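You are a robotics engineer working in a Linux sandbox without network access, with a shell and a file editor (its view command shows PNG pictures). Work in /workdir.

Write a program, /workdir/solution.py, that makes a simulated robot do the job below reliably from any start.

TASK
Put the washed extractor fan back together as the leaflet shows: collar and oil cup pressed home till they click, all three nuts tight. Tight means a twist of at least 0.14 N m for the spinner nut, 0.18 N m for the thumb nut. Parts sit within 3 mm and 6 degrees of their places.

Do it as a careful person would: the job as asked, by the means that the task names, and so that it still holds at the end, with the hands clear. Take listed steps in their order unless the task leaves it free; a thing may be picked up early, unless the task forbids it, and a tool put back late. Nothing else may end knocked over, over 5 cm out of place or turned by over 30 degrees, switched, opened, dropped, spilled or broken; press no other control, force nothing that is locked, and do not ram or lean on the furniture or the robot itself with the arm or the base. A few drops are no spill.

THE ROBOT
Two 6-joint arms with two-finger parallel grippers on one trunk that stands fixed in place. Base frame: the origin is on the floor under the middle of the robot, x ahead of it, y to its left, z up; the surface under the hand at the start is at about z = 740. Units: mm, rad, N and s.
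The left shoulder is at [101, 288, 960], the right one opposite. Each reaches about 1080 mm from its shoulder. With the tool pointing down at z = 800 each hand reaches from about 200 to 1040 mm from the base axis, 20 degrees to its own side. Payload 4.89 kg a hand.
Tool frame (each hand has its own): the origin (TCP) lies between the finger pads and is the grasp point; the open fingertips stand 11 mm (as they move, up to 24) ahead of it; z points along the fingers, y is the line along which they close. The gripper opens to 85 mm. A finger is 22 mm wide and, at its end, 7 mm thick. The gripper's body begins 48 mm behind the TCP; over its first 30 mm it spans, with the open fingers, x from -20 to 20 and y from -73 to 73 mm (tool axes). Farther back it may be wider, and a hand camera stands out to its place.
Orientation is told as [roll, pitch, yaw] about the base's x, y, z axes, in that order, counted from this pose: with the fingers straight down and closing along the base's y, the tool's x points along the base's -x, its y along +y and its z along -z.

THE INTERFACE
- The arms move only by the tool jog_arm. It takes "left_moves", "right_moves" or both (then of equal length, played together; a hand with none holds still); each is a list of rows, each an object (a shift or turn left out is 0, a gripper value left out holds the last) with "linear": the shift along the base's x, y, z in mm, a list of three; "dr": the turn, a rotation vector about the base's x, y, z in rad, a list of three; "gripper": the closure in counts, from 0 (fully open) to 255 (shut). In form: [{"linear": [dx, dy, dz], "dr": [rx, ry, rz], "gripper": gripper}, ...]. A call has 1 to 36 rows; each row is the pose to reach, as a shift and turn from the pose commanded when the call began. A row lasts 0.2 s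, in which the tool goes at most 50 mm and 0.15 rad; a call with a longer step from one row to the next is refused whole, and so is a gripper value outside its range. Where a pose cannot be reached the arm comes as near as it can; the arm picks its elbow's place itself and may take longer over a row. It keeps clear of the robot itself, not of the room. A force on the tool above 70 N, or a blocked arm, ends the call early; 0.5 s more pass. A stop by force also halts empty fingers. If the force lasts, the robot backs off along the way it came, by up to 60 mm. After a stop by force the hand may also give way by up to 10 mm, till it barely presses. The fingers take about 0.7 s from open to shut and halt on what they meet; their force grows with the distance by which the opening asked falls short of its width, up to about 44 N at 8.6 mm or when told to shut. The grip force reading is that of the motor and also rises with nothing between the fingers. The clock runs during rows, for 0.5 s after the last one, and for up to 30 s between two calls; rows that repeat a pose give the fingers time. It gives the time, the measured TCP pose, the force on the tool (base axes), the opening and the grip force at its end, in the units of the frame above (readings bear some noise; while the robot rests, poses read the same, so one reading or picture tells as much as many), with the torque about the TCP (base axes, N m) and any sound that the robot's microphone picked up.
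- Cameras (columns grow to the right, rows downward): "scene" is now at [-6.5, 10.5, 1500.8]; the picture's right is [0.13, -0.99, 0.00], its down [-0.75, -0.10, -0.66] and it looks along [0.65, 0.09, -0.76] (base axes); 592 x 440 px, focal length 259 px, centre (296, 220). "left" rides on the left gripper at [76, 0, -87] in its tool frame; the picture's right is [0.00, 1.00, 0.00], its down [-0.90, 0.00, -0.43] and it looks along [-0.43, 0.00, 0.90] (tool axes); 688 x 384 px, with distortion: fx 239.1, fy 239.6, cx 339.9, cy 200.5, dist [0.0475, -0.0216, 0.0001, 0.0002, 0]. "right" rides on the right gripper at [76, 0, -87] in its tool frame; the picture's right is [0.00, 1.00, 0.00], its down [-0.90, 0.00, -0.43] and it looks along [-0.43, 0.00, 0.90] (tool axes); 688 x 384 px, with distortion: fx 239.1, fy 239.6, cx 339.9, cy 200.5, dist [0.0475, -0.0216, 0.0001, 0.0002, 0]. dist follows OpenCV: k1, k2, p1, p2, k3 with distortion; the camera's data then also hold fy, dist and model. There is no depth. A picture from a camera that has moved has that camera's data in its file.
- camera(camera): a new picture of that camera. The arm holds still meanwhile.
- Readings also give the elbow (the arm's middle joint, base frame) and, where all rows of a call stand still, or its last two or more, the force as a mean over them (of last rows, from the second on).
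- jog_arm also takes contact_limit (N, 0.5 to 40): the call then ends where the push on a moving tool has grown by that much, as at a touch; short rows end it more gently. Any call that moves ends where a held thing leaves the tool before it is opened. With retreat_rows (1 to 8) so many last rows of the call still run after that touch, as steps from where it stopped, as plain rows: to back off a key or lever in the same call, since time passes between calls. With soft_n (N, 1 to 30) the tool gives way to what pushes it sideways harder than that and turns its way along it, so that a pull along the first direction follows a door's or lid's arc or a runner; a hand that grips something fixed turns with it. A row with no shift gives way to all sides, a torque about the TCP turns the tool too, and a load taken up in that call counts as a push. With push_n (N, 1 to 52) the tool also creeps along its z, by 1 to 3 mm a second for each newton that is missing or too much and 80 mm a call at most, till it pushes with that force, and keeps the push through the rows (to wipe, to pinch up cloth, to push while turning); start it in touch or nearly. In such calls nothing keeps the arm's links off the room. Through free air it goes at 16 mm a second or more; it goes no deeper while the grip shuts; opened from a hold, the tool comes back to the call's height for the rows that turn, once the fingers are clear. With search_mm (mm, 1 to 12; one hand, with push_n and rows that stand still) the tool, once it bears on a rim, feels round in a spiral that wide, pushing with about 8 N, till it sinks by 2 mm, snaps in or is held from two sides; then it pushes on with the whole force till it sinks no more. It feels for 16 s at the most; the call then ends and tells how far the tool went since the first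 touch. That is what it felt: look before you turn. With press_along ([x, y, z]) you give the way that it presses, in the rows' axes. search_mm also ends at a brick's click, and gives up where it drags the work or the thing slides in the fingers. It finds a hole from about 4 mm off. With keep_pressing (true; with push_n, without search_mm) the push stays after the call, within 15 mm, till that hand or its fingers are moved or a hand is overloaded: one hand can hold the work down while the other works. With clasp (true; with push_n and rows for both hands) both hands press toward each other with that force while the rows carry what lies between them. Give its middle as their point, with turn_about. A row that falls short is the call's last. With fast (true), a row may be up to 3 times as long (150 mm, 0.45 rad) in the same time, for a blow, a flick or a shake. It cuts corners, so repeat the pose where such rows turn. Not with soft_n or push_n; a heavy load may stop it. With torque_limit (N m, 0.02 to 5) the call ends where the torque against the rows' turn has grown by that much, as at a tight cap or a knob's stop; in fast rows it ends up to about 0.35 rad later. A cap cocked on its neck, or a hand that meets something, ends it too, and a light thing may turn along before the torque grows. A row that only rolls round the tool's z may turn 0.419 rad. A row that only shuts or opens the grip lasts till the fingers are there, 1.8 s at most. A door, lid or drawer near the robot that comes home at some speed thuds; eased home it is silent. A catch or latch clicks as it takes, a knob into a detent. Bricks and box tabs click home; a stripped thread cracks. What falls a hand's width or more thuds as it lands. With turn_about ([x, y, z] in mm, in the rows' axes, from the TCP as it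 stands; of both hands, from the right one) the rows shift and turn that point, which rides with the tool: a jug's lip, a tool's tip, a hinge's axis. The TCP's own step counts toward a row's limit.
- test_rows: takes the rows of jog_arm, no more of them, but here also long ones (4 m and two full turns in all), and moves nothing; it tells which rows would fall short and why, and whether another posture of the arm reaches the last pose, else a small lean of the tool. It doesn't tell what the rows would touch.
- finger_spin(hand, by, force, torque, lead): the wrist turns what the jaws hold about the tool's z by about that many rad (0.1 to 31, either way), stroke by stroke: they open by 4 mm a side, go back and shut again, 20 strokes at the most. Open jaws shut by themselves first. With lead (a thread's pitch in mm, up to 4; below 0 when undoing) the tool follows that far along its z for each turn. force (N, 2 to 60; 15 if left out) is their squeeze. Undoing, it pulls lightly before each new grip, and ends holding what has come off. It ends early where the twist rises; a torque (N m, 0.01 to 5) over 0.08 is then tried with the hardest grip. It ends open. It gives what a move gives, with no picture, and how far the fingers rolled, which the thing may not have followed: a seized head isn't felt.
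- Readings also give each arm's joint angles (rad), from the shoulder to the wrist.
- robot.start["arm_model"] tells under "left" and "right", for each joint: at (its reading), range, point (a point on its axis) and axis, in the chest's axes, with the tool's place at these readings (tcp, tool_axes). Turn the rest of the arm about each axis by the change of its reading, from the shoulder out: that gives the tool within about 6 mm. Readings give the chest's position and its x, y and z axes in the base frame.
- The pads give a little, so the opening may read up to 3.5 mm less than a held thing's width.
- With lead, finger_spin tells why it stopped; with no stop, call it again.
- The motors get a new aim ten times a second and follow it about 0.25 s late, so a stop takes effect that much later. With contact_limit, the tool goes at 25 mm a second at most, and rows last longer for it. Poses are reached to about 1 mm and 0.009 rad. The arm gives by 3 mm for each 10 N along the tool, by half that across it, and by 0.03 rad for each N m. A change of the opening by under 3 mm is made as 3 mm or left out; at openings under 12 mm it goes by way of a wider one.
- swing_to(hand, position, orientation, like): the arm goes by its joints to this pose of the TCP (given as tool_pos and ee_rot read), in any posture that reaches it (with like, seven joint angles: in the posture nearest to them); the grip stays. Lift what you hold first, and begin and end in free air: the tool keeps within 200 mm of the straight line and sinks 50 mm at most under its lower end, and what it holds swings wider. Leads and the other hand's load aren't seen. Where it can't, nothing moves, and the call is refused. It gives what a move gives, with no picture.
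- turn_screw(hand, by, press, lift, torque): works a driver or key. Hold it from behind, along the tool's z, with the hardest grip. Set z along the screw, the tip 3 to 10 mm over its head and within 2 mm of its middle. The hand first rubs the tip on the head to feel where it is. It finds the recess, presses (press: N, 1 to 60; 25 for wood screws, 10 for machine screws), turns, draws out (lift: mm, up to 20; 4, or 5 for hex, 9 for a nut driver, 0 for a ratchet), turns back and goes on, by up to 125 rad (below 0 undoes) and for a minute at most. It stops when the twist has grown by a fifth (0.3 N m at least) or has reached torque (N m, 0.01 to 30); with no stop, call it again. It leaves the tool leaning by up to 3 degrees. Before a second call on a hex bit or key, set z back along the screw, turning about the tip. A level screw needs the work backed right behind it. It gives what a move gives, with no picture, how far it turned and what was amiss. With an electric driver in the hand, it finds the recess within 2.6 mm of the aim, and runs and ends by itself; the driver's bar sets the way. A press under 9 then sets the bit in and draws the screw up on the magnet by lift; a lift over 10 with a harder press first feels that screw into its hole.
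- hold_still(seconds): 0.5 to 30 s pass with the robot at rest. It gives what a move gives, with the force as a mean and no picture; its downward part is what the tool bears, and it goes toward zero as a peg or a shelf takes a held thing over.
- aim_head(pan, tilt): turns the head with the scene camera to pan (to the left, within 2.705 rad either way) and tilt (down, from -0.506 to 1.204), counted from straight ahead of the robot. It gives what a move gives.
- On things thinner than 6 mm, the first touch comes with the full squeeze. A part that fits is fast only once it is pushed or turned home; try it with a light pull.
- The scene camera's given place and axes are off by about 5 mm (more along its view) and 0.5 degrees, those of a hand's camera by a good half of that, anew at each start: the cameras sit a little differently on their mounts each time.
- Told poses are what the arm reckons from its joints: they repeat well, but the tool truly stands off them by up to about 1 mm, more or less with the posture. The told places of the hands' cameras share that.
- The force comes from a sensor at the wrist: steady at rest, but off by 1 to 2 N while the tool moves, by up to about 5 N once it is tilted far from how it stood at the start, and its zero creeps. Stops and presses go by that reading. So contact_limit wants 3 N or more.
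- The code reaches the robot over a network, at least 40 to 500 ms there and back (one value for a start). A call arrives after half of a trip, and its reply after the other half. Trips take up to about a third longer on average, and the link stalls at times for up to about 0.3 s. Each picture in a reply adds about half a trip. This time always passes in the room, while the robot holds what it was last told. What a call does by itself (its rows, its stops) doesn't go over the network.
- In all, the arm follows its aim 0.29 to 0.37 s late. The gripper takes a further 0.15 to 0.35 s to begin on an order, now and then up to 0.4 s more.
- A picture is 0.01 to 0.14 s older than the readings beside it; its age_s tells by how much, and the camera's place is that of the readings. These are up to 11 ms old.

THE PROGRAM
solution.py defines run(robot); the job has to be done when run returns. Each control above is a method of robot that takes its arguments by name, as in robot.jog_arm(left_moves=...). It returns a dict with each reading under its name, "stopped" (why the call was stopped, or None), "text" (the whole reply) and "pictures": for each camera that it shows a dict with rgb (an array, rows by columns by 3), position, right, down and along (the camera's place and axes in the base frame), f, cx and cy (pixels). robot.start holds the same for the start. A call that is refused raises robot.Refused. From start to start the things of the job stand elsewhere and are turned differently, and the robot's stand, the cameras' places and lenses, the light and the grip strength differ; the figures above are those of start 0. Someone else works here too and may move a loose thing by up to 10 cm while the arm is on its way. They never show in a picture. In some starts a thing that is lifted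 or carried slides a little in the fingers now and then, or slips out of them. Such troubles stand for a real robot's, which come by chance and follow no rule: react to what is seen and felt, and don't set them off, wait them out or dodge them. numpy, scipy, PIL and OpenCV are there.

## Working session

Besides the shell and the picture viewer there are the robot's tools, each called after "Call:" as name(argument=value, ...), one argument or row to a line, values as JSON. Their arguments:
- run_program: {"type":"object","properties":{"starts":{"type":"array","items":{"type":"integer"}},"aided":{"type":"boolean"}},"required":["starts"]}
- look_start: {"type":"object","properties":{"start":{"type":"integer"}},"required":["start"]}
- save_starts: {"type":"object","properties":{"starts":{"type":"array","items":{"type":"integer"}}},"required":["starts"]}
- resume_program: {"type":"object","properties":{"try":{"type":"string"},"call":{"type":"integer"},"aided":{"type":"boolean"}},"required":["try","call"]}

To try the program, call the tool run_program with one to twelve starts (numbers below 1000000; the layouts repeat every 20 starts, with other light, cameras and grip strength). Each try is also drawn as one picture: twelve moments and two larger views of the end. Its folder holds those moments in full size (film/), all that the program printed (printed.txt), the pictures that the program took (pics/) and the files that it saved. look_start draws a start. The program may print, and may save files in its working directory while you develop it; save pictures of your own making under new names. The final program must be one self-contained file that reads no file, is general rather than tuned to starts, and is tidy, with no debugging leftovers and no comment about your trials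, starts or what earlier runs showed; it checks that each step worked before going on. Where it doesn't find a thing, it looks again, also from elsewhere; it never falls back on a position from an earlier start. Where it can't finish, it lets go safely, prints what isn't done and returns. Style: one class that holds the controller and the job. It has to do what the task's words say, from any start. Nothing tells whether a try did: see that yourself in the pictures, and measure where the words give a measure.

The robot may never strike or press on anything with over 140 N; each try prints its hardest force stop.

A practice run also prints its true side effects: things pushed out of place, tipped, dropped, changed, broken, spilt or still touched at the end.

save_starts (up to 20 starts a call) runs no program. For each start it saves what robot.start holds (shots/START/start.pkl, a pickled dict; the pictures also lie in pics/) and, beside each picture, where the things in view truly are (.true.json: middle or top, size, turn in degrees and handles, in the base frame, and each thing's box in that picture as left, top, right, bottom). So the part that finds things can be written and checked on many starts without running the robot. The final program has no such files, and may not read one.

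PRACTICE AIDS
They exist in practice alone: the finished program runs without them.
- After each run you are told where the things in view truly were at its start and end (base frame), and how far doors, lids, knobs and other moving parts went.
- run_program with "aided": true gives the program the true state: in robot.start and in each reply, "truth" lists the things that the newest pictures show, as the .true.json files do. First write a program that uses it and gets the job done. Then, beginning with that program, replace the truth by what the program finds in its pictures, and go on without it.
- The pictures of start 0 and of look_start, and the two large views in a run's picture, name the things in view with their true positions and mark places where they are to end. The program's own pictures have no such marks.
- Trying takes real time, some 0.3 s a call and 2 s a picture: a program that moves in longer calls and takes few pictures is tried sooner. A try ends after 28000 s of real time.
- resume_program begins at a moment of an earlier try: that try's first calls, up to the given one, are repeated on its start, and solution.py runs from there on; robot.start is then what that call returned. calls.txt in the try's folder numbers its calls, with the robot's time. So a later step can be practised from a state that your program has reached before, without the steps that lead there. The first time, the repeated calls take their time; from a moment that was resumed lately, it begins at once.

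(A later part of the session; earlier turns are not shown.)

```bash
cd /workdir/dev; cat build.sh; wc -l src/*; cat src/a_head.py src/b_vision.py
```

```text
#!/bin/bash
# build.sh [dev [scenario]]
cd /workdir/dev
python - "$@" <<'P'
import sys,glob
s='\n'.join(open(f).read() for f in sorted(glob.glob('src/*.py')))
if len(sys.argv)>1: s+=open('wrap.py').read()
if len(sys.argv)>2: s+='\n'+open(sys.argv[2]).read()
compile(s,'solution.py','exec');open('../solution.py','w').write(s)
P
   74 src/a_head.py
  337 src/b_vision.py
  106 src/c_arms.py
  163 src/d_find.py
  304 src/e_job.py
  984 total
"""Puts the washed extractor fan back together in the leaflet's order.

Collar, propeller and spinner nut go on the shaft, the oil cup into its ring, the guard over
the two studs and the thumb nuts onto them. Things are found by fitting their outlines to the
pictures of the hand cameras. A pose is [x, y, z, yaw] of the middle of a thing's underside,
in mm and rad.
"""
import re
from types import SimpleNamespace

import cv2
import numpy as np
from scipy.ndimage import gaussian_filter1d
from scipy.optimize import least_squares
from scipy.spatial.transform import Rotation

TABLE = 740.0
WORK_AREA = np.array([[190.0, -520.0], [930.0, 520.0]])

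FRAME_HALF = 110.0
FRAME_HEIGHT = 60.0
FRAME_HOLE = 78.0
SHAFT_PLACE = np.array([0.0, 0.0])
RING_PLACE = np.array([87.0, -87.0])
STUD_PLACE = np.array([90.0, 90.0])
GUARD_RINGS = ((36.0, 50.0), (50.8, 47.8), (65.8, 44.8))
TIERS = {'guard': ((24, 68), (68, 53), (79, 42), (88, 25)), 'propeller': ((20, 32), (73, 19))}
NUT_FLUTES = 13
THREAD_PITCH = 1.25
LEAST_ROLL = 20.0

# The hand camera in the frame of a tool that points down at yaw 0: its place, and its right, down and along.
CAMERA_PLACE = np.array([-76.0, 0.0, 87.0])
CAMERA_AXES = np.array([[0.0, 1.0, 0.0], [0.9026, 0.0, 0.4305], [0.4305, 0.0, -0.9026]]).T
UP = np.array([0.0, 0.0, 1.0])

SIDES = {'left': 1.0, 'right': -1.0}
TRAVEL_HEIGHT = TABLE + 170.0
SURVEY_HEIGHT = TABLE + 340.0
SURVEY_SPOTS = (((420.0, 230.0), (680.0, 230.0)),
                ((520.0, 330.0), (740.0, 170.0)),
                ((340.0, 170.0), (600.0, 170.0), (760.0, 340.0)))
PARKING = (480.0, 520.0)
BARE_AREA = np.array([[280.0, -300.0], [880.0, 300.0]])
SPARE_AREA = np.array([[385.0, -360.0], [560.0, 360.0]])
TIPPING_YAW = 1.2
TIPPING_PITCH = np.radians(65)


class FanAssembler:
    """The controller of both arms and the job itself. A step that goes wrong raises RuntimeError."""

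    def __init__(self, robot):
        self.robot = robot
        self.state = robot.start
        self.hand = 'left'
        self.wood = {}
        self.mount = {hand: np.zeros(6) for hand in SIDES}
        self.offset = {hand: np.zeros(3) for hand in SIDES}
        self.calibrated = set()
        self.surveys = 0
        self.first_views = []
        self.first_places = []
        self.frame_pose = None
        self.not_collar = []
        self.mounted = []
        self.origin = None
        self.origin_yaw = 0.0
        self.tipping_yaw = 0.0
        self.upright = True
        self.centred = True
        self.clicked = False
        self.rolled = 0.0
        self.describe()
    # ------------------------------------------------------------------ shapes

    @staticmethod
    def rim(radius, z, count, cap=0, centre=(0.0, 0.0), arc=(0.0, 2 * np.pi), wire=False):
        """Outline rows of a level circle: point, tangent, the normals of its two faces, wire flag.

        With cap 1 or -1 it is the top or bottom rim of a cylinder and counts only where it is a silhouette.
        """
        angle = arc[0] + (np.arange(count) + 0.5) / count * (arc[1] - arc[0])
        out = np.column_stack([np.cos(angle), np.sin(angle), np.zeros(count)])
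        up = np.tile(UP, (count, 1))
        faces = (cap * up, out) if cap else (up, -up)
        return np.hstack([[*centre, z] + radius * out, np.cross(up, out), *faces, np.full((count, 1), wire)])

    @staticmethod
    def bar(start, end, count, faces=(UP, -UP), wire=False):
        """Outline rows of a straight edge."""
        start, way = np.array(start, float), np.subtract(end, start)
        points = start + way * (np.arange(count)[:, None] + 0.5) / count
        return np.hstack([points, np.tile([*way / np.linalg.norm(way), *faces[0], *faces[1], wire], (count, 1))])

    @staticmethod
    def heading(yaw):
        return np.array([np.cos(yaw), np.sin(yaw), 0.0])

    @staticmethod
    def turned(xy, yaw):
        cos, sin = np.cos(yaw), np.sin(yaw)
        return np.asarray(xy) @ np.array([[cos, sin], [-sin, cos]])

    def cylinder(self, top, foot, height):
        rows = [self.rim(top, height, 32, cap=1), self.rim(foot, 0.0, 32, cap=-1)]
        half = np.pi / 16
        for yaw in np.arange(16) * 2 * half:
            out, faces = self.heading(yaw), (self.heading(yaw - half), self.heading(yaw + half))
            rows.append(self.bar(foot * out, top * out + height * UP, round(height / 8), faces))
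        return np.vstack(rows)

    def frame_outline(self):
        corners = [[*self.turned([FRAME_HALF, FRAME_HALF], k * np.pi / 2), FRAME_HEIGHT] for k in range(5)]
        return np.vstack([self.bar(corners[k], corners[k + 1], 30) for k in range(4)])

    def guard_ribs(self):
        ways = [self.heading(k * np.pi / 8) for k in range(16)]
        return np.vstack([self.bar(r * way + z * UP, (r + 8) * way + (z - 1.4) * UP, 2, wire=True)
                          for way in ways for r, z in ((39.5, 49.4), (54.5, 46.8))])

    def guard_lugs(self):
        rows = []
        for yaw in (np.pi / 4, 5 * np.pi / 4):
            way, side = self.heading(yaw), self.heading(yaw + np.pi / 2)
            hole = np.linalg.norm(STUD_PLACE) * way[:2]
            rows += [self.rim(12.8, 4.0, 16, centre=hole, arc=(yaw - 2.0, yaw + 2.0)), self.rim(4.2, 4.0, 10, centre=hole)]
            rows += [self.bar(94 * way + s * side + 4 * UP, 114 * way + s * side + 4 * UP, 4) for s in (-9.0, 9.0)]
        return np.vstack(rows)

    def describe(self):
        """The things of the job.

        Each has an outline, spots that show its colour, a size and the least match at which it counts as seen.
        A part also has the width at which it is gripped and the height of the fingertips on it. mouth, caught
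        and seat are heights of its underside over the table: at the tip of its pin or ring, once it is surely
        on, and when it is home. A push fit has the force that presses it home and the span of the fingers
        that do; a nut has its twist. A part that can topple has the tilts at which it comes to rest and its
        rims (radius, height), of which the first two bound the body that is gripped.
        """
        rim, cylinder = self.rim, self.cylinder

        def thing(name, colour, spots, outline, **sizes):
            usual = dict(least=0.3, bore=0, press=0, twist=0, tilts=(), tilt=0.0, dropped=False, guesses=[])
            return SimpleNamespace(name=name, colour=colour, spots=np.vstack(spots)[:, :3],
                                   outline=np.vstack(outline), **{**usual, **sizes})

        self.frame = thing(
            'frame', 'pale', [rim(94.0, 60.0, 12)], [rim(FRAME_HOLE, 60.0, 60)], radius=FRAME_HALF)
        self.collar = thing(
            'collar', 'dark', [rim(9.0, 12.0, 6)], [cylinder(13.9, 13.6, 12.0), rim(4.9, 12.0, 8)],
            radius=14.0, height=12.0, bore=4.9, width=27.5, tips=3.0, mouth=89.0, caught=42.0, seat=34.0,
            press=32, span=15.0)
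        self.propeller = thing(
            'propeller', 'orange', [rim(radius, 12.0, 14) for radius in (32.0, 42.0, 52.0)],
            [rim(19.8, 32.0, 32), rim(3.9, 32.0, 16)],
            radius=73.0, height=32.0, least=0.36, width=39.5, tips=20.5, mouth=89.0, caught=52.0, seat=46.0)
        self.spinner = thing(
            'spinner nut', 'pale', [rim(8.0, 24.0, 6)], [cylinder(16.6, 16.4, 21.0)],
            radius=16.5, height=25.0, width=33.0, tips=6.0, mouth=89.0, caught=87.5, seat=78.0,
            twist=0.21, tilts=(0, 90), rims=((16.5, 0.0), (16.5, 22.0)))
        self.cup = thing(
            'oil cup', 'teal', [rim(9.0, 30.0, 6)], [cylinder(14.8, 14.2, 30.0), rim(12.6, 30.0, 40)],
            radius=15.0, height=30.0, least=0.36, width=29.5, tips=14.0, mouth=68.0, caught=65.5, seat=60.0,
            press=22, span=20.0, tilts=(0, 90), rims=((14.7, 0.0), (14.7, 30.0)))
        self.guard = thing(
            'guard', 'pale', [rim(12.0, 67.0, 6)],
            [rim(21.9, 66.0, 24, cap=1)] + [rim(radius, z, 32, wire=True) for radius, z in GUARD_RINGS],
            radius=88.0, height=68.0, least=0.36, width=43.5, tips=56.0, mouth=78.5, caught=67.0, seat=60.0)
        self.thumb_nut = thing(
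            'thumb nut', 'dark', [rim(9.0, 20.0, 6)], [cylinder(13.3, 11.6, 19.0), rim(4.3, 20.0, 12)],
            radius=13.5, height=20.0, bore=4.3, width=27.0, tips=4.0, mouth=78.5, caught=75.5, seat=64.5,
            twist=0.27, tilts=(0, 54, 90), rims=((13.0, 6.5), (13.0, 20.0), (8.5, 0.0)))
        self.frame_edges = self.frame_outline()
        self.guard_details = np.vstack([self.guard_ribs(), self.guard_lugs()])
        self.parts = [self.collar, self.propeller, self.spinner, self.cup, self.guard, self.thumb_nut]

    def posture(self, part, tilt):
        """A dropped part as it rests with its top tilted toward its yaw. At no tilt either end may be up."""
        (radius, low), (_, high) = part.rims[:2]
        turn = Rotation.from_rotvec([0.0, tilt, 0.0])
        hull = turn.apply(np.vstack([self.rim(r, z - (low + high) / 2, 24)[:, :3] for r, z in part.rims]))
        middle = -hull[:, 2].min()
        outline = self.cylinder(radius, radius, high - low)
        outline[:, 2] -= (high - low) / 2
        outline[:, :12] = turn.apply(outline[:, :12].reshape(-1, 3)).reshape(-1, 12)
        outline[:, 2] += middle
        lying = dict(tilt=tilt, height=2 * middle, tips=middle - 6, bore=0, least=0.2) if tilt else {}
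        return SimpleNamespace(**{**vars(part), 'outline': outline, 'hull': hull + middle * UP, **lying})

    # ------------------------------------------------------------------ pictures

    def look(self):
        """Takes a picture with the hand's camera and prepares it for matching."""
        hand = self.hand
        picture = self.robot.camera(camera=hand)['pictures'][hand]
        left, _, right = np.linalg.svd(np.array([picture['right'], picture['down'], picture['along']]).T)
        axes, eye = left @ right, np.array(picture['position'], float)
        tool = axes @ CAMERA_AXES.T
        image = np.log(picture['rgb'].astype(np.float32) + 12)
        smooth = cv2.GaussianBlur(image, (0, 0), 0.8)
        down, across = np.gradient(smooth, axis=(0, 1))
        wires = smooth[..., 2] - cv2.GaussianBlur(image[..., 2], (0, 0), 3.0)
        edges = np.dstack([(across * across).sum(2), (across * down).sum(2), (down * down).sum(2), wires])
        view = SimpleNamespace(
            hand=hand, eye=eye, axes=axes, tool=tool, tcp=eye - tool @ CAMERA_PLACE, image=image, smooth=smooth,
            edges=edges, focal=np.array([picture['f'], picture.get('fy', picture['f'])]),
            middle=np.array([picture['cx'], picture['cy']]) - 0.5, lens=picture.get('dist', [0.0] * 5),
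            opening=self.reading('grip_width'))
        self.offset[hand] = view.tcp - self.reading('tool_pos')
        if hand not in self.wood:
            points = self.area_grid(BARE_AREA, 10.0)[:, :3]
            self.wood[hand] = np.median(self.sample(smooth, self.project(view, points))[self.in_sight(view, points)], 0)
        return view

    def camera_pose(self, view, mount=None):
        """Place and axes of the camera, corrected for how it really sits on the hand."""
        mount = self.mount[view.hand] if mount is None else mount
        return view.eye + view.axes @ mount[:3], view.axes @ Rotation.from_rotvec(mount[3:]).as_matrix()

    def project(self, view, points, mount=None):
        eye, axes = self.camera_pose(view, mount)
        local = (points - eye) @ axes
        flat = local[..., :2] / np.maximum(local[..., 2:], 1.0)
        square = np.minimum((flat * flat).sum(-1, keepdims=True), 3.0)
        k1, k2, _, _, k3 = view.lens
        return flat * (1 + square * (k1 + square * (k2 + square * k3))) * view.focal + view.middle

    @staticmethod
    def sample(image, pixels):
        flat = pixels.reshape(-1, 1, 2).astype(np.float32)
        parts = [cv2.remap(image, flat[i:i + 30000], None, cv2.INTER_LINEAR) for i in range(0, len(flat), 30000)]
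        return np.vstack(parts).reshape(*pixels.shape[:-1], -1)

    def in_sight(self, view, points):
        """Which points are in the picture and hidden neither by the fingers nor by the frame."""
        pixels = self.project(view, points)
        seen = ((pixels > 4) & (pixels < np.array(view.image.shape[1::-1]) - 5)).all(-1)
        ray = (points - view.eye) @ view.tool
        tips = -self.tip_lead(view.opening)
        for x in (-12.0, 12.0):
            share = (x - CAMERA_PLACE[0]) / np.maximum(ray[..., 0], 1e-6)
            side, rise = np.abs(ray[..., 1]) * share, CAMERA_PLACE[2] + ray[..., 2] * share - tips
            finger = (side > view.opening / 2 - 2) & (side < view.opening / 2 + 12 + 0.8 * rise)
            seen &= (share > 1) | (rise < -3) | ~(finger | (rise > 55))
        if self.frame_pose is not None:
            below = self.frame_pose[2] + FRAME_HEIGHT - 1 - points[..., 2:]
            crossing = points + (view.eye - points) * below / (view.eye[2] - points[..., 2:])
            seen &= (below[..., 0] < 0) | ~self.on_deck(crossing, 2.0)
        return seen

    def on_deck(self, points, margin):
        """Which points lie straight over or under the frame's top face."""
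        local = self.turned(points[..., :2] - self.frame_pose[:2], -self.frame_pose[3])
        return (np.abs(local).max(-1) < FRAME_HALF + margin) & (np.linalg.norm(local, axis=-1) > FRAME_HOLE - margin)

    # ------------------------------------------------------------------ matching

    @staticmethod
    def grid(centre, span, step, z):
        """Poses on a square grid about a centre."""
        steps = np.arange(-int(span / step), int(span / step) + 1) * step
        poses = np.zeros((len(steps) ** 2, 4))
        poses[:, :2] = np.stack(np.meshgrid(steps, steps), -1).reshape(-1, 2) + centre[:2]
        poses[:, 2] = z
        return poses

    @staticmethod
    def yawed(pose, yaws):
        poses = np.tile(pose, (len(yaws), 1))
        poses[:, 3] = yaws
        return poses

    @staticmethod
    def placed(vectors, poses):
        """Vectors of a thing's own frame, turned as each of the poses is."""
        return vectors @ Rotation.from_rotvec(poses[:, 3:] * UP).as_matrix().transpose(0, 2, 1)

    def trace(self, view, outline, poses):
        """Pixels, their normals and their visibility for an outline at each of the poses."""
        points, tangents, face, other = (self.placed(outline[:, i:i + 3], poses) for i in (0, 3, 6, 9))
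        points = points + poses[:, None, :3]
        sight = points - view.eye
        seen = self.in_sight(view, points) & ((face * sight).sum(-1) * (other * sight).sum(-1) < 0)
        pixels = self.project(view, points)
        along = self.project(view, points + 0.5 * tangents) - pixels
        along /= np.linalg.norm(along, axis=-1, keepdims=True) + 1e-9
        return pixels, along[..., ::-1] * [1, -1], seen

    def match(self, views, outline, poses):
        """How well the pictures bear out an outline at each pose: about 0 for not at all, up to 1."""
        total, count = np.zeros(len(poses)), np.zeros(len(poses))
        for view in views:
            for start in range(0, len(poses), 1000):
                some = slice(start, start + 1000)
                pixels, normals, seen = self.trace(view, outline, poses[some])
                xx, xy, yy, wires = np.moveaxis(self.sample(view.edges, pixels), -1, 0)
                nx, ny = np.moveaxis(normals, -1, 0)
                across = nx * nx * xx + 2 * nx * ny * xy + ny * ny * yy
                edge = np.tanh(np.sqrt(np.abs(across)) / 0.08) - np.tanh(np.sqrt(np.abs(xx + yy - across)) / 0.16)
                total[some] += (np.where(outline[:, 12] > 0, np.tanh(wires / 0.06), edge) * seen).sum(1)
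                count[some] += seen.sum(1)
        return total / np.maximum(count + 4, 0.35 * len(outline))

    def colour_share(self, views, thing, poses, spots=None):
        """The share of a thing's spots that show its colour, judged against the table's wood."""
        spots = thing.spots if spots is None else spots
        hits, count = np.zeros(len(poses)), np.zeros(len(poses))
        points = self.placed(spots, poses) + poses[:, None, :3]
        for view in views:
            seen = self.in_sight(view, points)
            red, green, blue = np.moveaxis(self.sample(view.smooth, self.project(view, points)) - self.wood[view.hand], -1, 0)
            fits = {'pale': (blue - red > 0.1) & (blue > 0.05),
                    'dark': (blue - red > 0.08) & (red < -0.2) & (green - red < 0.35),
                    'teal': green - red > 0.35,
                    'orange': red - blue > 0.35}[thing.colour]
            hits += (fits & seen).sum(1)
            count += seen.sum(1)
        return hits / np.maximum(count, 0.6 * len(spots))

    def round_top(self, view, part, poses, radius, count):
        """The brightness round a circle on a part's top, for each of the upright poses."""
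        points = poses[:, None, :3] + self.rim(radius, part.height, count)[:, :3]
        return self.sample(view.smooth, self.project(view, points)).mean(-1)

    def is_fluted(self, view, part, pose):
        """Whether a top, seen from close by, shows the flutes of a thumb nut."""
        ring = np.mean([self.round_top(view, part, pose[None], radius, 96)[0] for radius in (7, 8, 9, 10)], 0)
        return abs(np.fft.rfft(ring)[NUT_FLUTES]) / 48 > 0.013

    def hollow(self, view, part, poses, radius):
        """How much darker than round it a hole in a part's top shows, at points of its rim, for each pose."""
        inner, outer = (self.round_top(view, part, poses, radius + gap, 16) for gap in (-1.0, 1.2))
        return outer - inner

    def is_upright(self, view, part, pose):
        """Whether a standing part, seen from close by, has its right end up."""
        if part.name == self.thumb_nut.name:
            return self.is_fluted(view, part, pose)
        poses = self.grid(pose, 2.0, 0.4, pose[2])
        if part.name == self.cup.name:
            return np.median(self.hollow(view, part, poses, 12.6), axis=1).max() > 0.5
        return np.median(self.hollow(view, part, poses, 4.0), axis=1).max() < 0.15

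    def silhouette(self, view, pose):
        """The pixels of the small part that lies at a pose on the table, told from the wood by their hue."""
        steps = np.arange(-120, 121) / 3
        pixels = self.project(view, pose[:3] + 14 * UP) + np.stack(np.meshgrid(steps, steps), -1)
        hue = self.sample(view.smooth, pixels) @ [-1.0, 0.0, 1.0]
        core = np.s_[100:141, 100:141]
        _, labels = cv2.connectedComponents(np.uint8(2 * hue > np.median(hue[core]) + np.percentile(hue, 20)))
        return pixels[labels == np.bincount(labels[core].ravel(), minlength=2)[1:].argmax() + 1]

    def search(self, views, thing, poses):
        """The best separate places for a thing among the poses, as (score, pose), best first."""
        share = self.colour_share(views, thing, poses)
        poses, share = poses[share > 0.55], share[share > 0.55]
        if not len(poses):
            return []
        if thing.radius < 20:
            around = self.rim(thing.radius + 10, thing.height / 2, 12)[:, :3]
            share *= 1 - 0.6 * self.colour_share(views, thing, poses, around)
        scores = self.match(views, thing.outline, poses) * share
        found = []
        while len(found) < 5 and scores.max() > 0.1:
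            best = scores.argmax()
            found.append((scores[best], poses[best]))
            scores[np.linalg.norm(poses[:, :2] - poses[best, :2], axis=1) < 1.5 * min(thing.radius, 40)] = 0
        return found

    def nearest_edges(self, view, outline, pose, reach):
        """For the visible outline points, the strongest edge or wire within reach pixels across them."""
        pixels, normals, seen = (a[0] for a in self.trace(view, outline, pose[None]))
        steps = np.arange(-reach - 3, reach + 3.01, 0.25)
        line = pixels[:, None] + normals[:, None] * steps[:, None]
        along = normals[:, None, ::-1] * [1, -1]
        profile = sum(self.sample(np.exp(view.image / 2), line + k * along) for k in (-1, 0, 1)) / 3
        profile /= profile.mean((1, 2), keepdims=True) + 1e-6
        edge = 8 * np.linalg.norm(gaussian_filter1d(profile, 2.4, axis=1, order=1), axis=2)
        wire = -60 * gaussian_filter1d(profile[..., 2], 6.0, axis=1, order=2)
        strength = np.where(outline[:, 12:] > 0, wire, edge)
        peak = strength[:, 12:-12].argmax(1) + 12
        before, at, after = (strength[np.arange(len(peak)), peak + k] for k in (-1, 0, 1))
        shift = steps[peak] + 0.125 * (before - after) / np.minimum(before - 2 * at + after, -1e-9)
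        good = seen & (at >= before) & (at >= after) & (at > 0.02)
        return outline[good, :3], (pixels + normals * shift[:, None])[good], normals[good]

    def fit(self, views, outline, pose, spread, reaches=(3.0, 2.0, 1.5), calibrate=False):
        """Refines a pose on the edges; spread is how far each of its values may be off (0 holds it).

        With calibrate the camera's seat on the hand is fitted too.
        """
        hand = views[0].hand
        spread = np.r_[spread, np.array([3.0, 3.0, 3.0, 0.006, 0.006, 0.006]) * calibrate]
        prior = np.r_[pose, np.zeros(6) if calibrate else self.mount[hand]]
        free = np.eye(10)[spread > 0] * spread
        change = np.zeros(len(free))

        def misses(change, found):
            state = prior + change @ free
            errors = [0.5 * change]
            for view, (points, pixels, normals) in zip(views, found):
                points = self.placed(points, state[None, :4])[0] + state[:3]
                errors.append(((self.project(view, points, state[4:] if calibrate else None) - pixels) * normals).sum(1))
            return np.concatenate(errors)

        for reach in reaches:
            found = [self.nearest_edges(view, outline, pose, reach) for view in views]
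            change = least_squares(misses, change, args=(found,), loss='cauchy', f_scale=reach / 5, max_nfev=25).x
            pose, self.mount[hand] = np.split(prior + change @ free, [4])
        return pose
```

```bash
cd /workdir/dev; cat src/c_arms.py src/d_find.py
```

```text
    # ------------------------------------------------------------------ the hand in use

    def reading(self, name):
        return self.state[f'{self.hand}_{name}']

    def command(self, name, **arguments):
        """Works a control and listens for catches. Returns why the call stopped, or an empty text."""
        try:
            self.state = getattr(self.robot, name)(**arguments)
        except self.robot.Refused as refusal:
            raise RuntimeError(f'{name} was refused: {refusal}') from refusal
        for sound in re.findall('snap|click|pop', str(self.state.get('heard'))):
            self.clicked = sound != 'pop'
        return self.state.get('stopped') or ''

    def jog(self, rows, **options):
        return self.command('jog_arm', **{f'{self.hand}_moves': rows}, **options)

    def position(self):
        """The TCP as the hand's camera reckons it, so that it agrees with what that camera measures."""
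        return self.reading('tool_pos') + self.offset[self.hand]

    def angles(self):
        """Roll, pitch and yaw of the tool, the yaw counted as the wrist is wound."""
        roll, pitch, yaw = self.reading('ee_rot')
        joints = SIDES[self.hand] * np.array(self.reading('joint angles'))
        return np.array([roll, pitch, yaw + 2 * np.pi * round((joints[-1] - joints[0] - yaw) / (2 * np.pi))])

    def can_turn(self, yaw):
        """Whether the wrist can take the upright tool to a yaw where it is now."""
        return abs(yaw) < 2.3 and abs(SIDES[self.hand] * yaw + self.reading('joint angles')[0]) < 2.9

    @staticmethod
    def tip_lead(opening):
        """How far the fingertips stand ahead of the TCP."""
        return 11 + 57 * (np.sqrt(1 - (0.636 - (85 - opening) / 114) ** 2) - 0.772)

    @staticmethod
    def counts(opening):
        return int(round(255 * (1 - opening / 85)))

    def move(self, xy=None, z=None, yaw=None, opening=None, step=35.0, touch=None, pitch=0.0):
        """Moves the tool in a straight line. With touch it ends at that force and says if it did."""
        start, begin = self.position(), self.angles()
        shift = np.r_[start[:2] if xy is None else xy[:2], start[2] if z is None else z] - start
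        turn = np.array([0.0, pitch, begin[2] if yaw is None else yaw]) - begin
        count = int(np.clip(np.ceil(max(np.linalg.norm(shift) / step, np.linalg.norm(turn) / 0.14)), 1, 35))
        rows = []
        for share in np.minimum(np.arange(1, count + 2) / count, 1):
            rotation = Rotation.from_euler('xyz', begin + share * turn) * Rotation.from_euler('xyz', begin).inv()
            rows.append({'linear': (share * shift).tolist(), 'dr': rotation.as_rotvec().tolist()})
        if opening is not None:
            rows[0]['gripper'] = self.counts(opening)
        stopped = self.jog(rows, **({'contact_limit': touch} if touch else {}))
        if stopped and (not touch or 'left the tool' in stopped):
            raise RuntimeError(stopped)
        if not stopped and np.linalg.norm(self.position() - start - shift) > 6:
            raise RuntimeError(f'the {self.hand} hand fell short of its aim')
        return bool(stopped)

    def set_fingers(self, opening):
        self.jog([{'gripper': self.counts(opening)}])

    def push(self, force, rows=12, **options):
        self.jog([{'linear': [0.0, 0.0, 0.0]}] * rows, push_n=force, **options)

    def ease_off(self):
        """Takes the push back, so that the arm does not spring when the fingers open or rise."""
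        self.push(2)

    def travel(self, xy, z=TRAVEL_HEIGHT, yaw=0.0, opening=None):
        """Goes up, across and down. Long ways sideways are made on the robot's side, clear of the leaflet."""
        start = self.position()
        if start[2] < min(z, TRAVEL_HEIGHT) - 3:
            self.move(z=min(z, TRAVEL_HEIGHT))
        if abs(self.angles()[2] - yaw) > 2.0:
            self.move(yaw=(self.angles()[2] + yaw) / 2)
        high = max(z, min(start[2], TRAVEL_HEIGHT))
        deep = self.frame_pose is not None and max(start[0], xy[0]) > self.frame_pose[0]
        if deep and abs(xy[1] - start[1]) > 60 and abs(xy[0] - start[0]) > 30:
            self.move((xy[0], start[1]) if xy[0] < start[0] else (start[0], xy[1]), high)
        self.move(xy, high, yaw, opening)
        if high > z:
            self.move(xy, z)

    def park(self, hand):
        self.hand = hand
        spot = np.multiply(PARKING, [1, SIDES[hand]])
        if np.linalg.norm(self.position()[:2] - spot) > 10:
            self.travel(spot, TRAVEL_HEIGHT + 90)

    def use(self, hand):
        """Clears the work area for one hand."""
        self.park('left' if hand == 'right' else 'right')
        self.hand = hand

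    def reaches(self, hand, pose):
        """Whether a hand can come over a pose and down to it."""
        start = np.array(self.state[f'{hand}_tool_pos'])
        rows = [{'linear': (np.r_[pose[:2], z] - start).tolist()} for z in (TRAVEL_HEIGHT, pose[2] + 18)]
        return 'fall short' not in self.robot.test_rows(**{f'{hand}_moves': rows})['text']

    def hand_for(self, *poses):
        """A hand that reaches all the poses, by preference the one on the side of the first."""
        hands = sorted(SIDES, key=lambda hand: -SIDES[hand] * poses[0][1])
        return next((hand for hand in hands if all(self.reaches(hand, pose) for pose in poses)), None)
    # ------------------------------------------------------------------ finding things

    def area_grid(self, area, step):
        poses = self.grid(area.mean(0), np.ptp(area, axis=0).max() / 2, step, TABLE)
        return poses[((poses[:, :2] > area[0]) & (poses[:, :2] < area[1])).all(1)]

    def overview(self):
        """Pictures of the whole work area from both hands, from other spots each time."""
        views = []
        for hand in SIDES:
            self.park(hand)
        for x, y in SURVEY_SPOTS[self.surveys % len(SURVEY_SPOTS)]:
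            for self.hand, side in SIDES.items():
                self.travel((x, side * y), SURVEY_HEIGHT, opening=85)
                views.append(self.look())
        self.surveys += 1
        return views

    def find_frame(self):
        """Finds the frame anywhere on the table and returns the pictures in which it did."""
        known = self.frame_pose
        covered = self.is_mounted(self.guard)
        for _ in SURVEY_SPOTS:
            views = self.overview()
            self.frame_pose = None
            poses = self.area_grid(WORK_AREA, 2.5) + [0, 0, covered * FRAME_HEIGHT, 0]
            found = self.search(views, self.guard if covered else self.frame, poses)
            if found and found[0][0] > 0.35:
                yaws = np.radians(np.arange(-45, 45)) + (0 if known is None else known[3])
                poses = self.yawed(np.r_[found[0][1][:2], TABLE, 0], yaws)
                self.frame_pose = poses[self.match(views, self.frame_edges, poses).argmax()]
                return views
            self.frame_pose = known
        raise RuntimeError('the frame was not found')

    def measure_frame(self, hand):
        """Takes up a hand and measures the frame from above; on a hand's first visit also how its camera sits."""
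        first = hand not in self.calibrated
        outline = np.vstack([self.frame_edges] + [self.frame.outline] * (not self.is_mounted(self.guard)))
        for _ in range(2):
            self.use(hand)
            views = []
            for yaw in (-1.1, 1.1, 0.0) if first else (0.0,):
                self.travel(self.frame_pose[:3] - 25 * self.heading(yaw), TRAVEL_HEIGHT + 35, yaw, 85)
                views.append(self.look())
            pose = self.fit(views, outline, self.frame_pose, [10, 10, 0, 0.05], (8.0, 4.0, 2.0, 1.5), first)
            if self.match(views, outline, pose[None])[0] > 0.5:
                if first and not self.is_mounted(self.cup):
                    ring = np.vstack([self.rim(r, self.cup.mouth, 24, centre=RING_PLACE) for r in (15.7, 19.5)])
                    poses = self.yawed(pose, pose[3] + np.arange(4) * np.pi / 2)
                    pose = poses[self.match(views, ring, poses).argmax()]
                self.frame_pose = pose
                self.calibrated.add(hand)
                return
            if first:
                self.mount[hand] = np.zeros(6)
            self.find_frame()
        raise RuntimeError('the frame could not be measured')

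    def is_mounted(self, part):
        return any(done is part for done, _ in self.mounted)

    def home(self, part, place):
        """The pose of a part that is seated at a place of the frame."""
        xy = self.frame_pose[:2] + self.turned(place, self.frame_pose[3])
        return np.r_[xy, TABLE + part.seat, self.frame_pose[3]]

    def resting(self, part, poses):
        """Those of the poses at which a loose part can stand, set on the table or on the frame's top.

        What has stood there in the part's colour since the first survey, and is no part, belongs to others.
        """
        ground = self.skyline(poses[:, :2], 0.0)
        free = self.skyline(poses[:, :2], 10.0) == ground
        free &= (ground == TABLE) | self.on_deck(poses, 0.0) & (ground == TABLE + FRAME_HEIGHT)
        for pose in self.not_collar if part is self.collar else ():
            free &= np.linalg.norm(poses[:, :2] - pose[:2], axis=1) > 20
        ours = self.colour_share(self.first_views, part, poses) < 0.25
        for pose, radius in self.first_places:
            ours |= np.linalg.norm(poses[:, :2] - pose[:2], axis=1) < radius + 40
        return np.column_stack([poses[:, :2], ground, poses[:, 3:]])[free & ours]

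    def list_guesses(self, views, parts):
        """Notes for each part the places where it may stand, the likeliest first."""
        for part in parts:
            found = self.search(views, part, self.resting(part, self.area_grid(WORK_AREA, 2.5)))
            found = [(score, pose) for score, pose in found if score > 0.7 * found[0][0]]
            if part is self.collar:
                found.sort(key=lambda item: self.best_near(views, self.thumb_nut, item[1], 5.0, 2.5)[0] - item[0])
            part.guesses = [pose for _, pose in found]

    def best_near(self, views, part, pose, span, step):
        poses = self.grid(pose, span, step, pose[2])
        poses[:, 3:] = pose[3:]
        scores = self.match(views, part.outline, poses)
        return scores.max(), poses[scores.argmax()]

    def with_lugs(self, view, pose, yaws):
        """The guard's pose with the yaw at which ribs and lugs fit best."""
        poses = self.yawed(pose, yaws)
        return poses[self.match([view], self.guard_details, poses).argmax()]

    def refine(self, view, part, pose):
        """Measures a part that should be within a few mm of a pose; None if it is not there."""
        if part.bore:
            poses = self.grid(pose, 6.0, 0.2, pose[2])
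            contrast = self.hollow(view, part, poses, part.bore)
            best = contrast.mean(1).argmax()
            return poses[best] if np.median(contrast[best]) > 0.3 else None
        pose, outline = self.best_near([view], part, pose, 6.0, 0.6)[1], part.outline
        if part is self.guard:
            pose = self.with_lugs(view, pose, pose[3] + np.radians(np.arange(-20, 20.1, 0.5)))
            outline = np.vstack([outline, self.guard_details])
        pose = self.fit([view], outline, pose, [3.0, 3.0, 0.0, 0.03 * (part is self.guard)])
        return pose if self.match([view], outline, pose[None])[0] > part.least else None

    def examine(self, part, pose):
        """Tells from its silhouettes how a dropped part rests. Returns its posture and pose."""
        ways = self.rim(1.0, 0.0, 36)[:, :2].T
        shapes = [self.posture(part, np.radians(tilt)) for tilt in part.tilts]
        poses = self.yawed(pose, np.radians(np.arange(0, 360, 5)))
        misses = np.zeros((len(shapes), len(poses)))
        for yaw in (-1.1, 1.1, 0.0):
            self.travel(pose, yaw=yaw)
            view = self.look()
            seen = (self.silhouette(view, pose) @ ways).max(0, initial=-1e4)
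            for miss, shape in zip(misses, shapes):
                drawn = (self.project(view, self.placed(shape.hull, poses) + pose[:3]) @ ways).max(1)
                miss += np.linalg.norm(np.fft.rfft(seen - drawn)[:, 2:8], axis=1) / 18
        misses[1:] += 0.4 + 0.01 * np.cos(poses[:, 3] - self.tipping_yaw)
        shape, best = np.unravel_index(misses.argmin(), misses.shape)
        return shapes[shape], self.best_near([view], shapes[shape], poses[best], 10.0, 0.6)[1]

    def spot(self, part, guess):
        """Looks down on a guess, from other sides if need be. Returns the nearest such part's shape and pose."""
        toppled = part.dropped and part.tilts
        shape = self.posture(part, 0.0) if toppled else part
        for yaw in (0.0, -1.1, 1.1):
            self.travel(guess, yaw=yaw, opening=part.width + 18)
            view = self.look()
            found = self.search([view], shape, self.resting(part, self.grid(guess, 120.0, 1.25, TABLE)))
            found = [pose for score, pose in found if score > max(0.28, 0.6 * found[0][0])]
            for pose in sorted(found, key=lambda pose: np.linalg.norm(pose[:2] - guess[:2])):
                if toppled and pose[2] == TABLE:
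                    return self.examine(part, pose)
                if part is self.guard:
                    pose = self.with_lugs(view, pose, np.radians(np.arange(0, 180, 0.75)))
                pose = self.refine(view, shape, pose)
                if pose is not None:
                    return shape, pose
        return shape, None

    def seen_on(self, part, place):
        """Looks at a part's pin or ring. Returns the part's pose there, or None if it is not on it."""
        goal = self.home(part, place)
        poses = np.vstack([self.grid(goal, 1.0, 0.5, z) for z in TABLE + np.arange(part.seat, part.caught)])
        for yaw in (0.0, 0.8):
            self.travel(goal, max(goal[2] + part.height + 60, TRAVEL_HEIGHT - 30), yaw, part.width + 18)
            view = self.look()
            scores = self.match([view], part.outline, poses) * (self.colour_share([view], part, poses) > 0.55)
            if scores.max() > 0.38:
                return np.r_[goal[:2], poses[scores.argmax(), 2:]]
        return None
```

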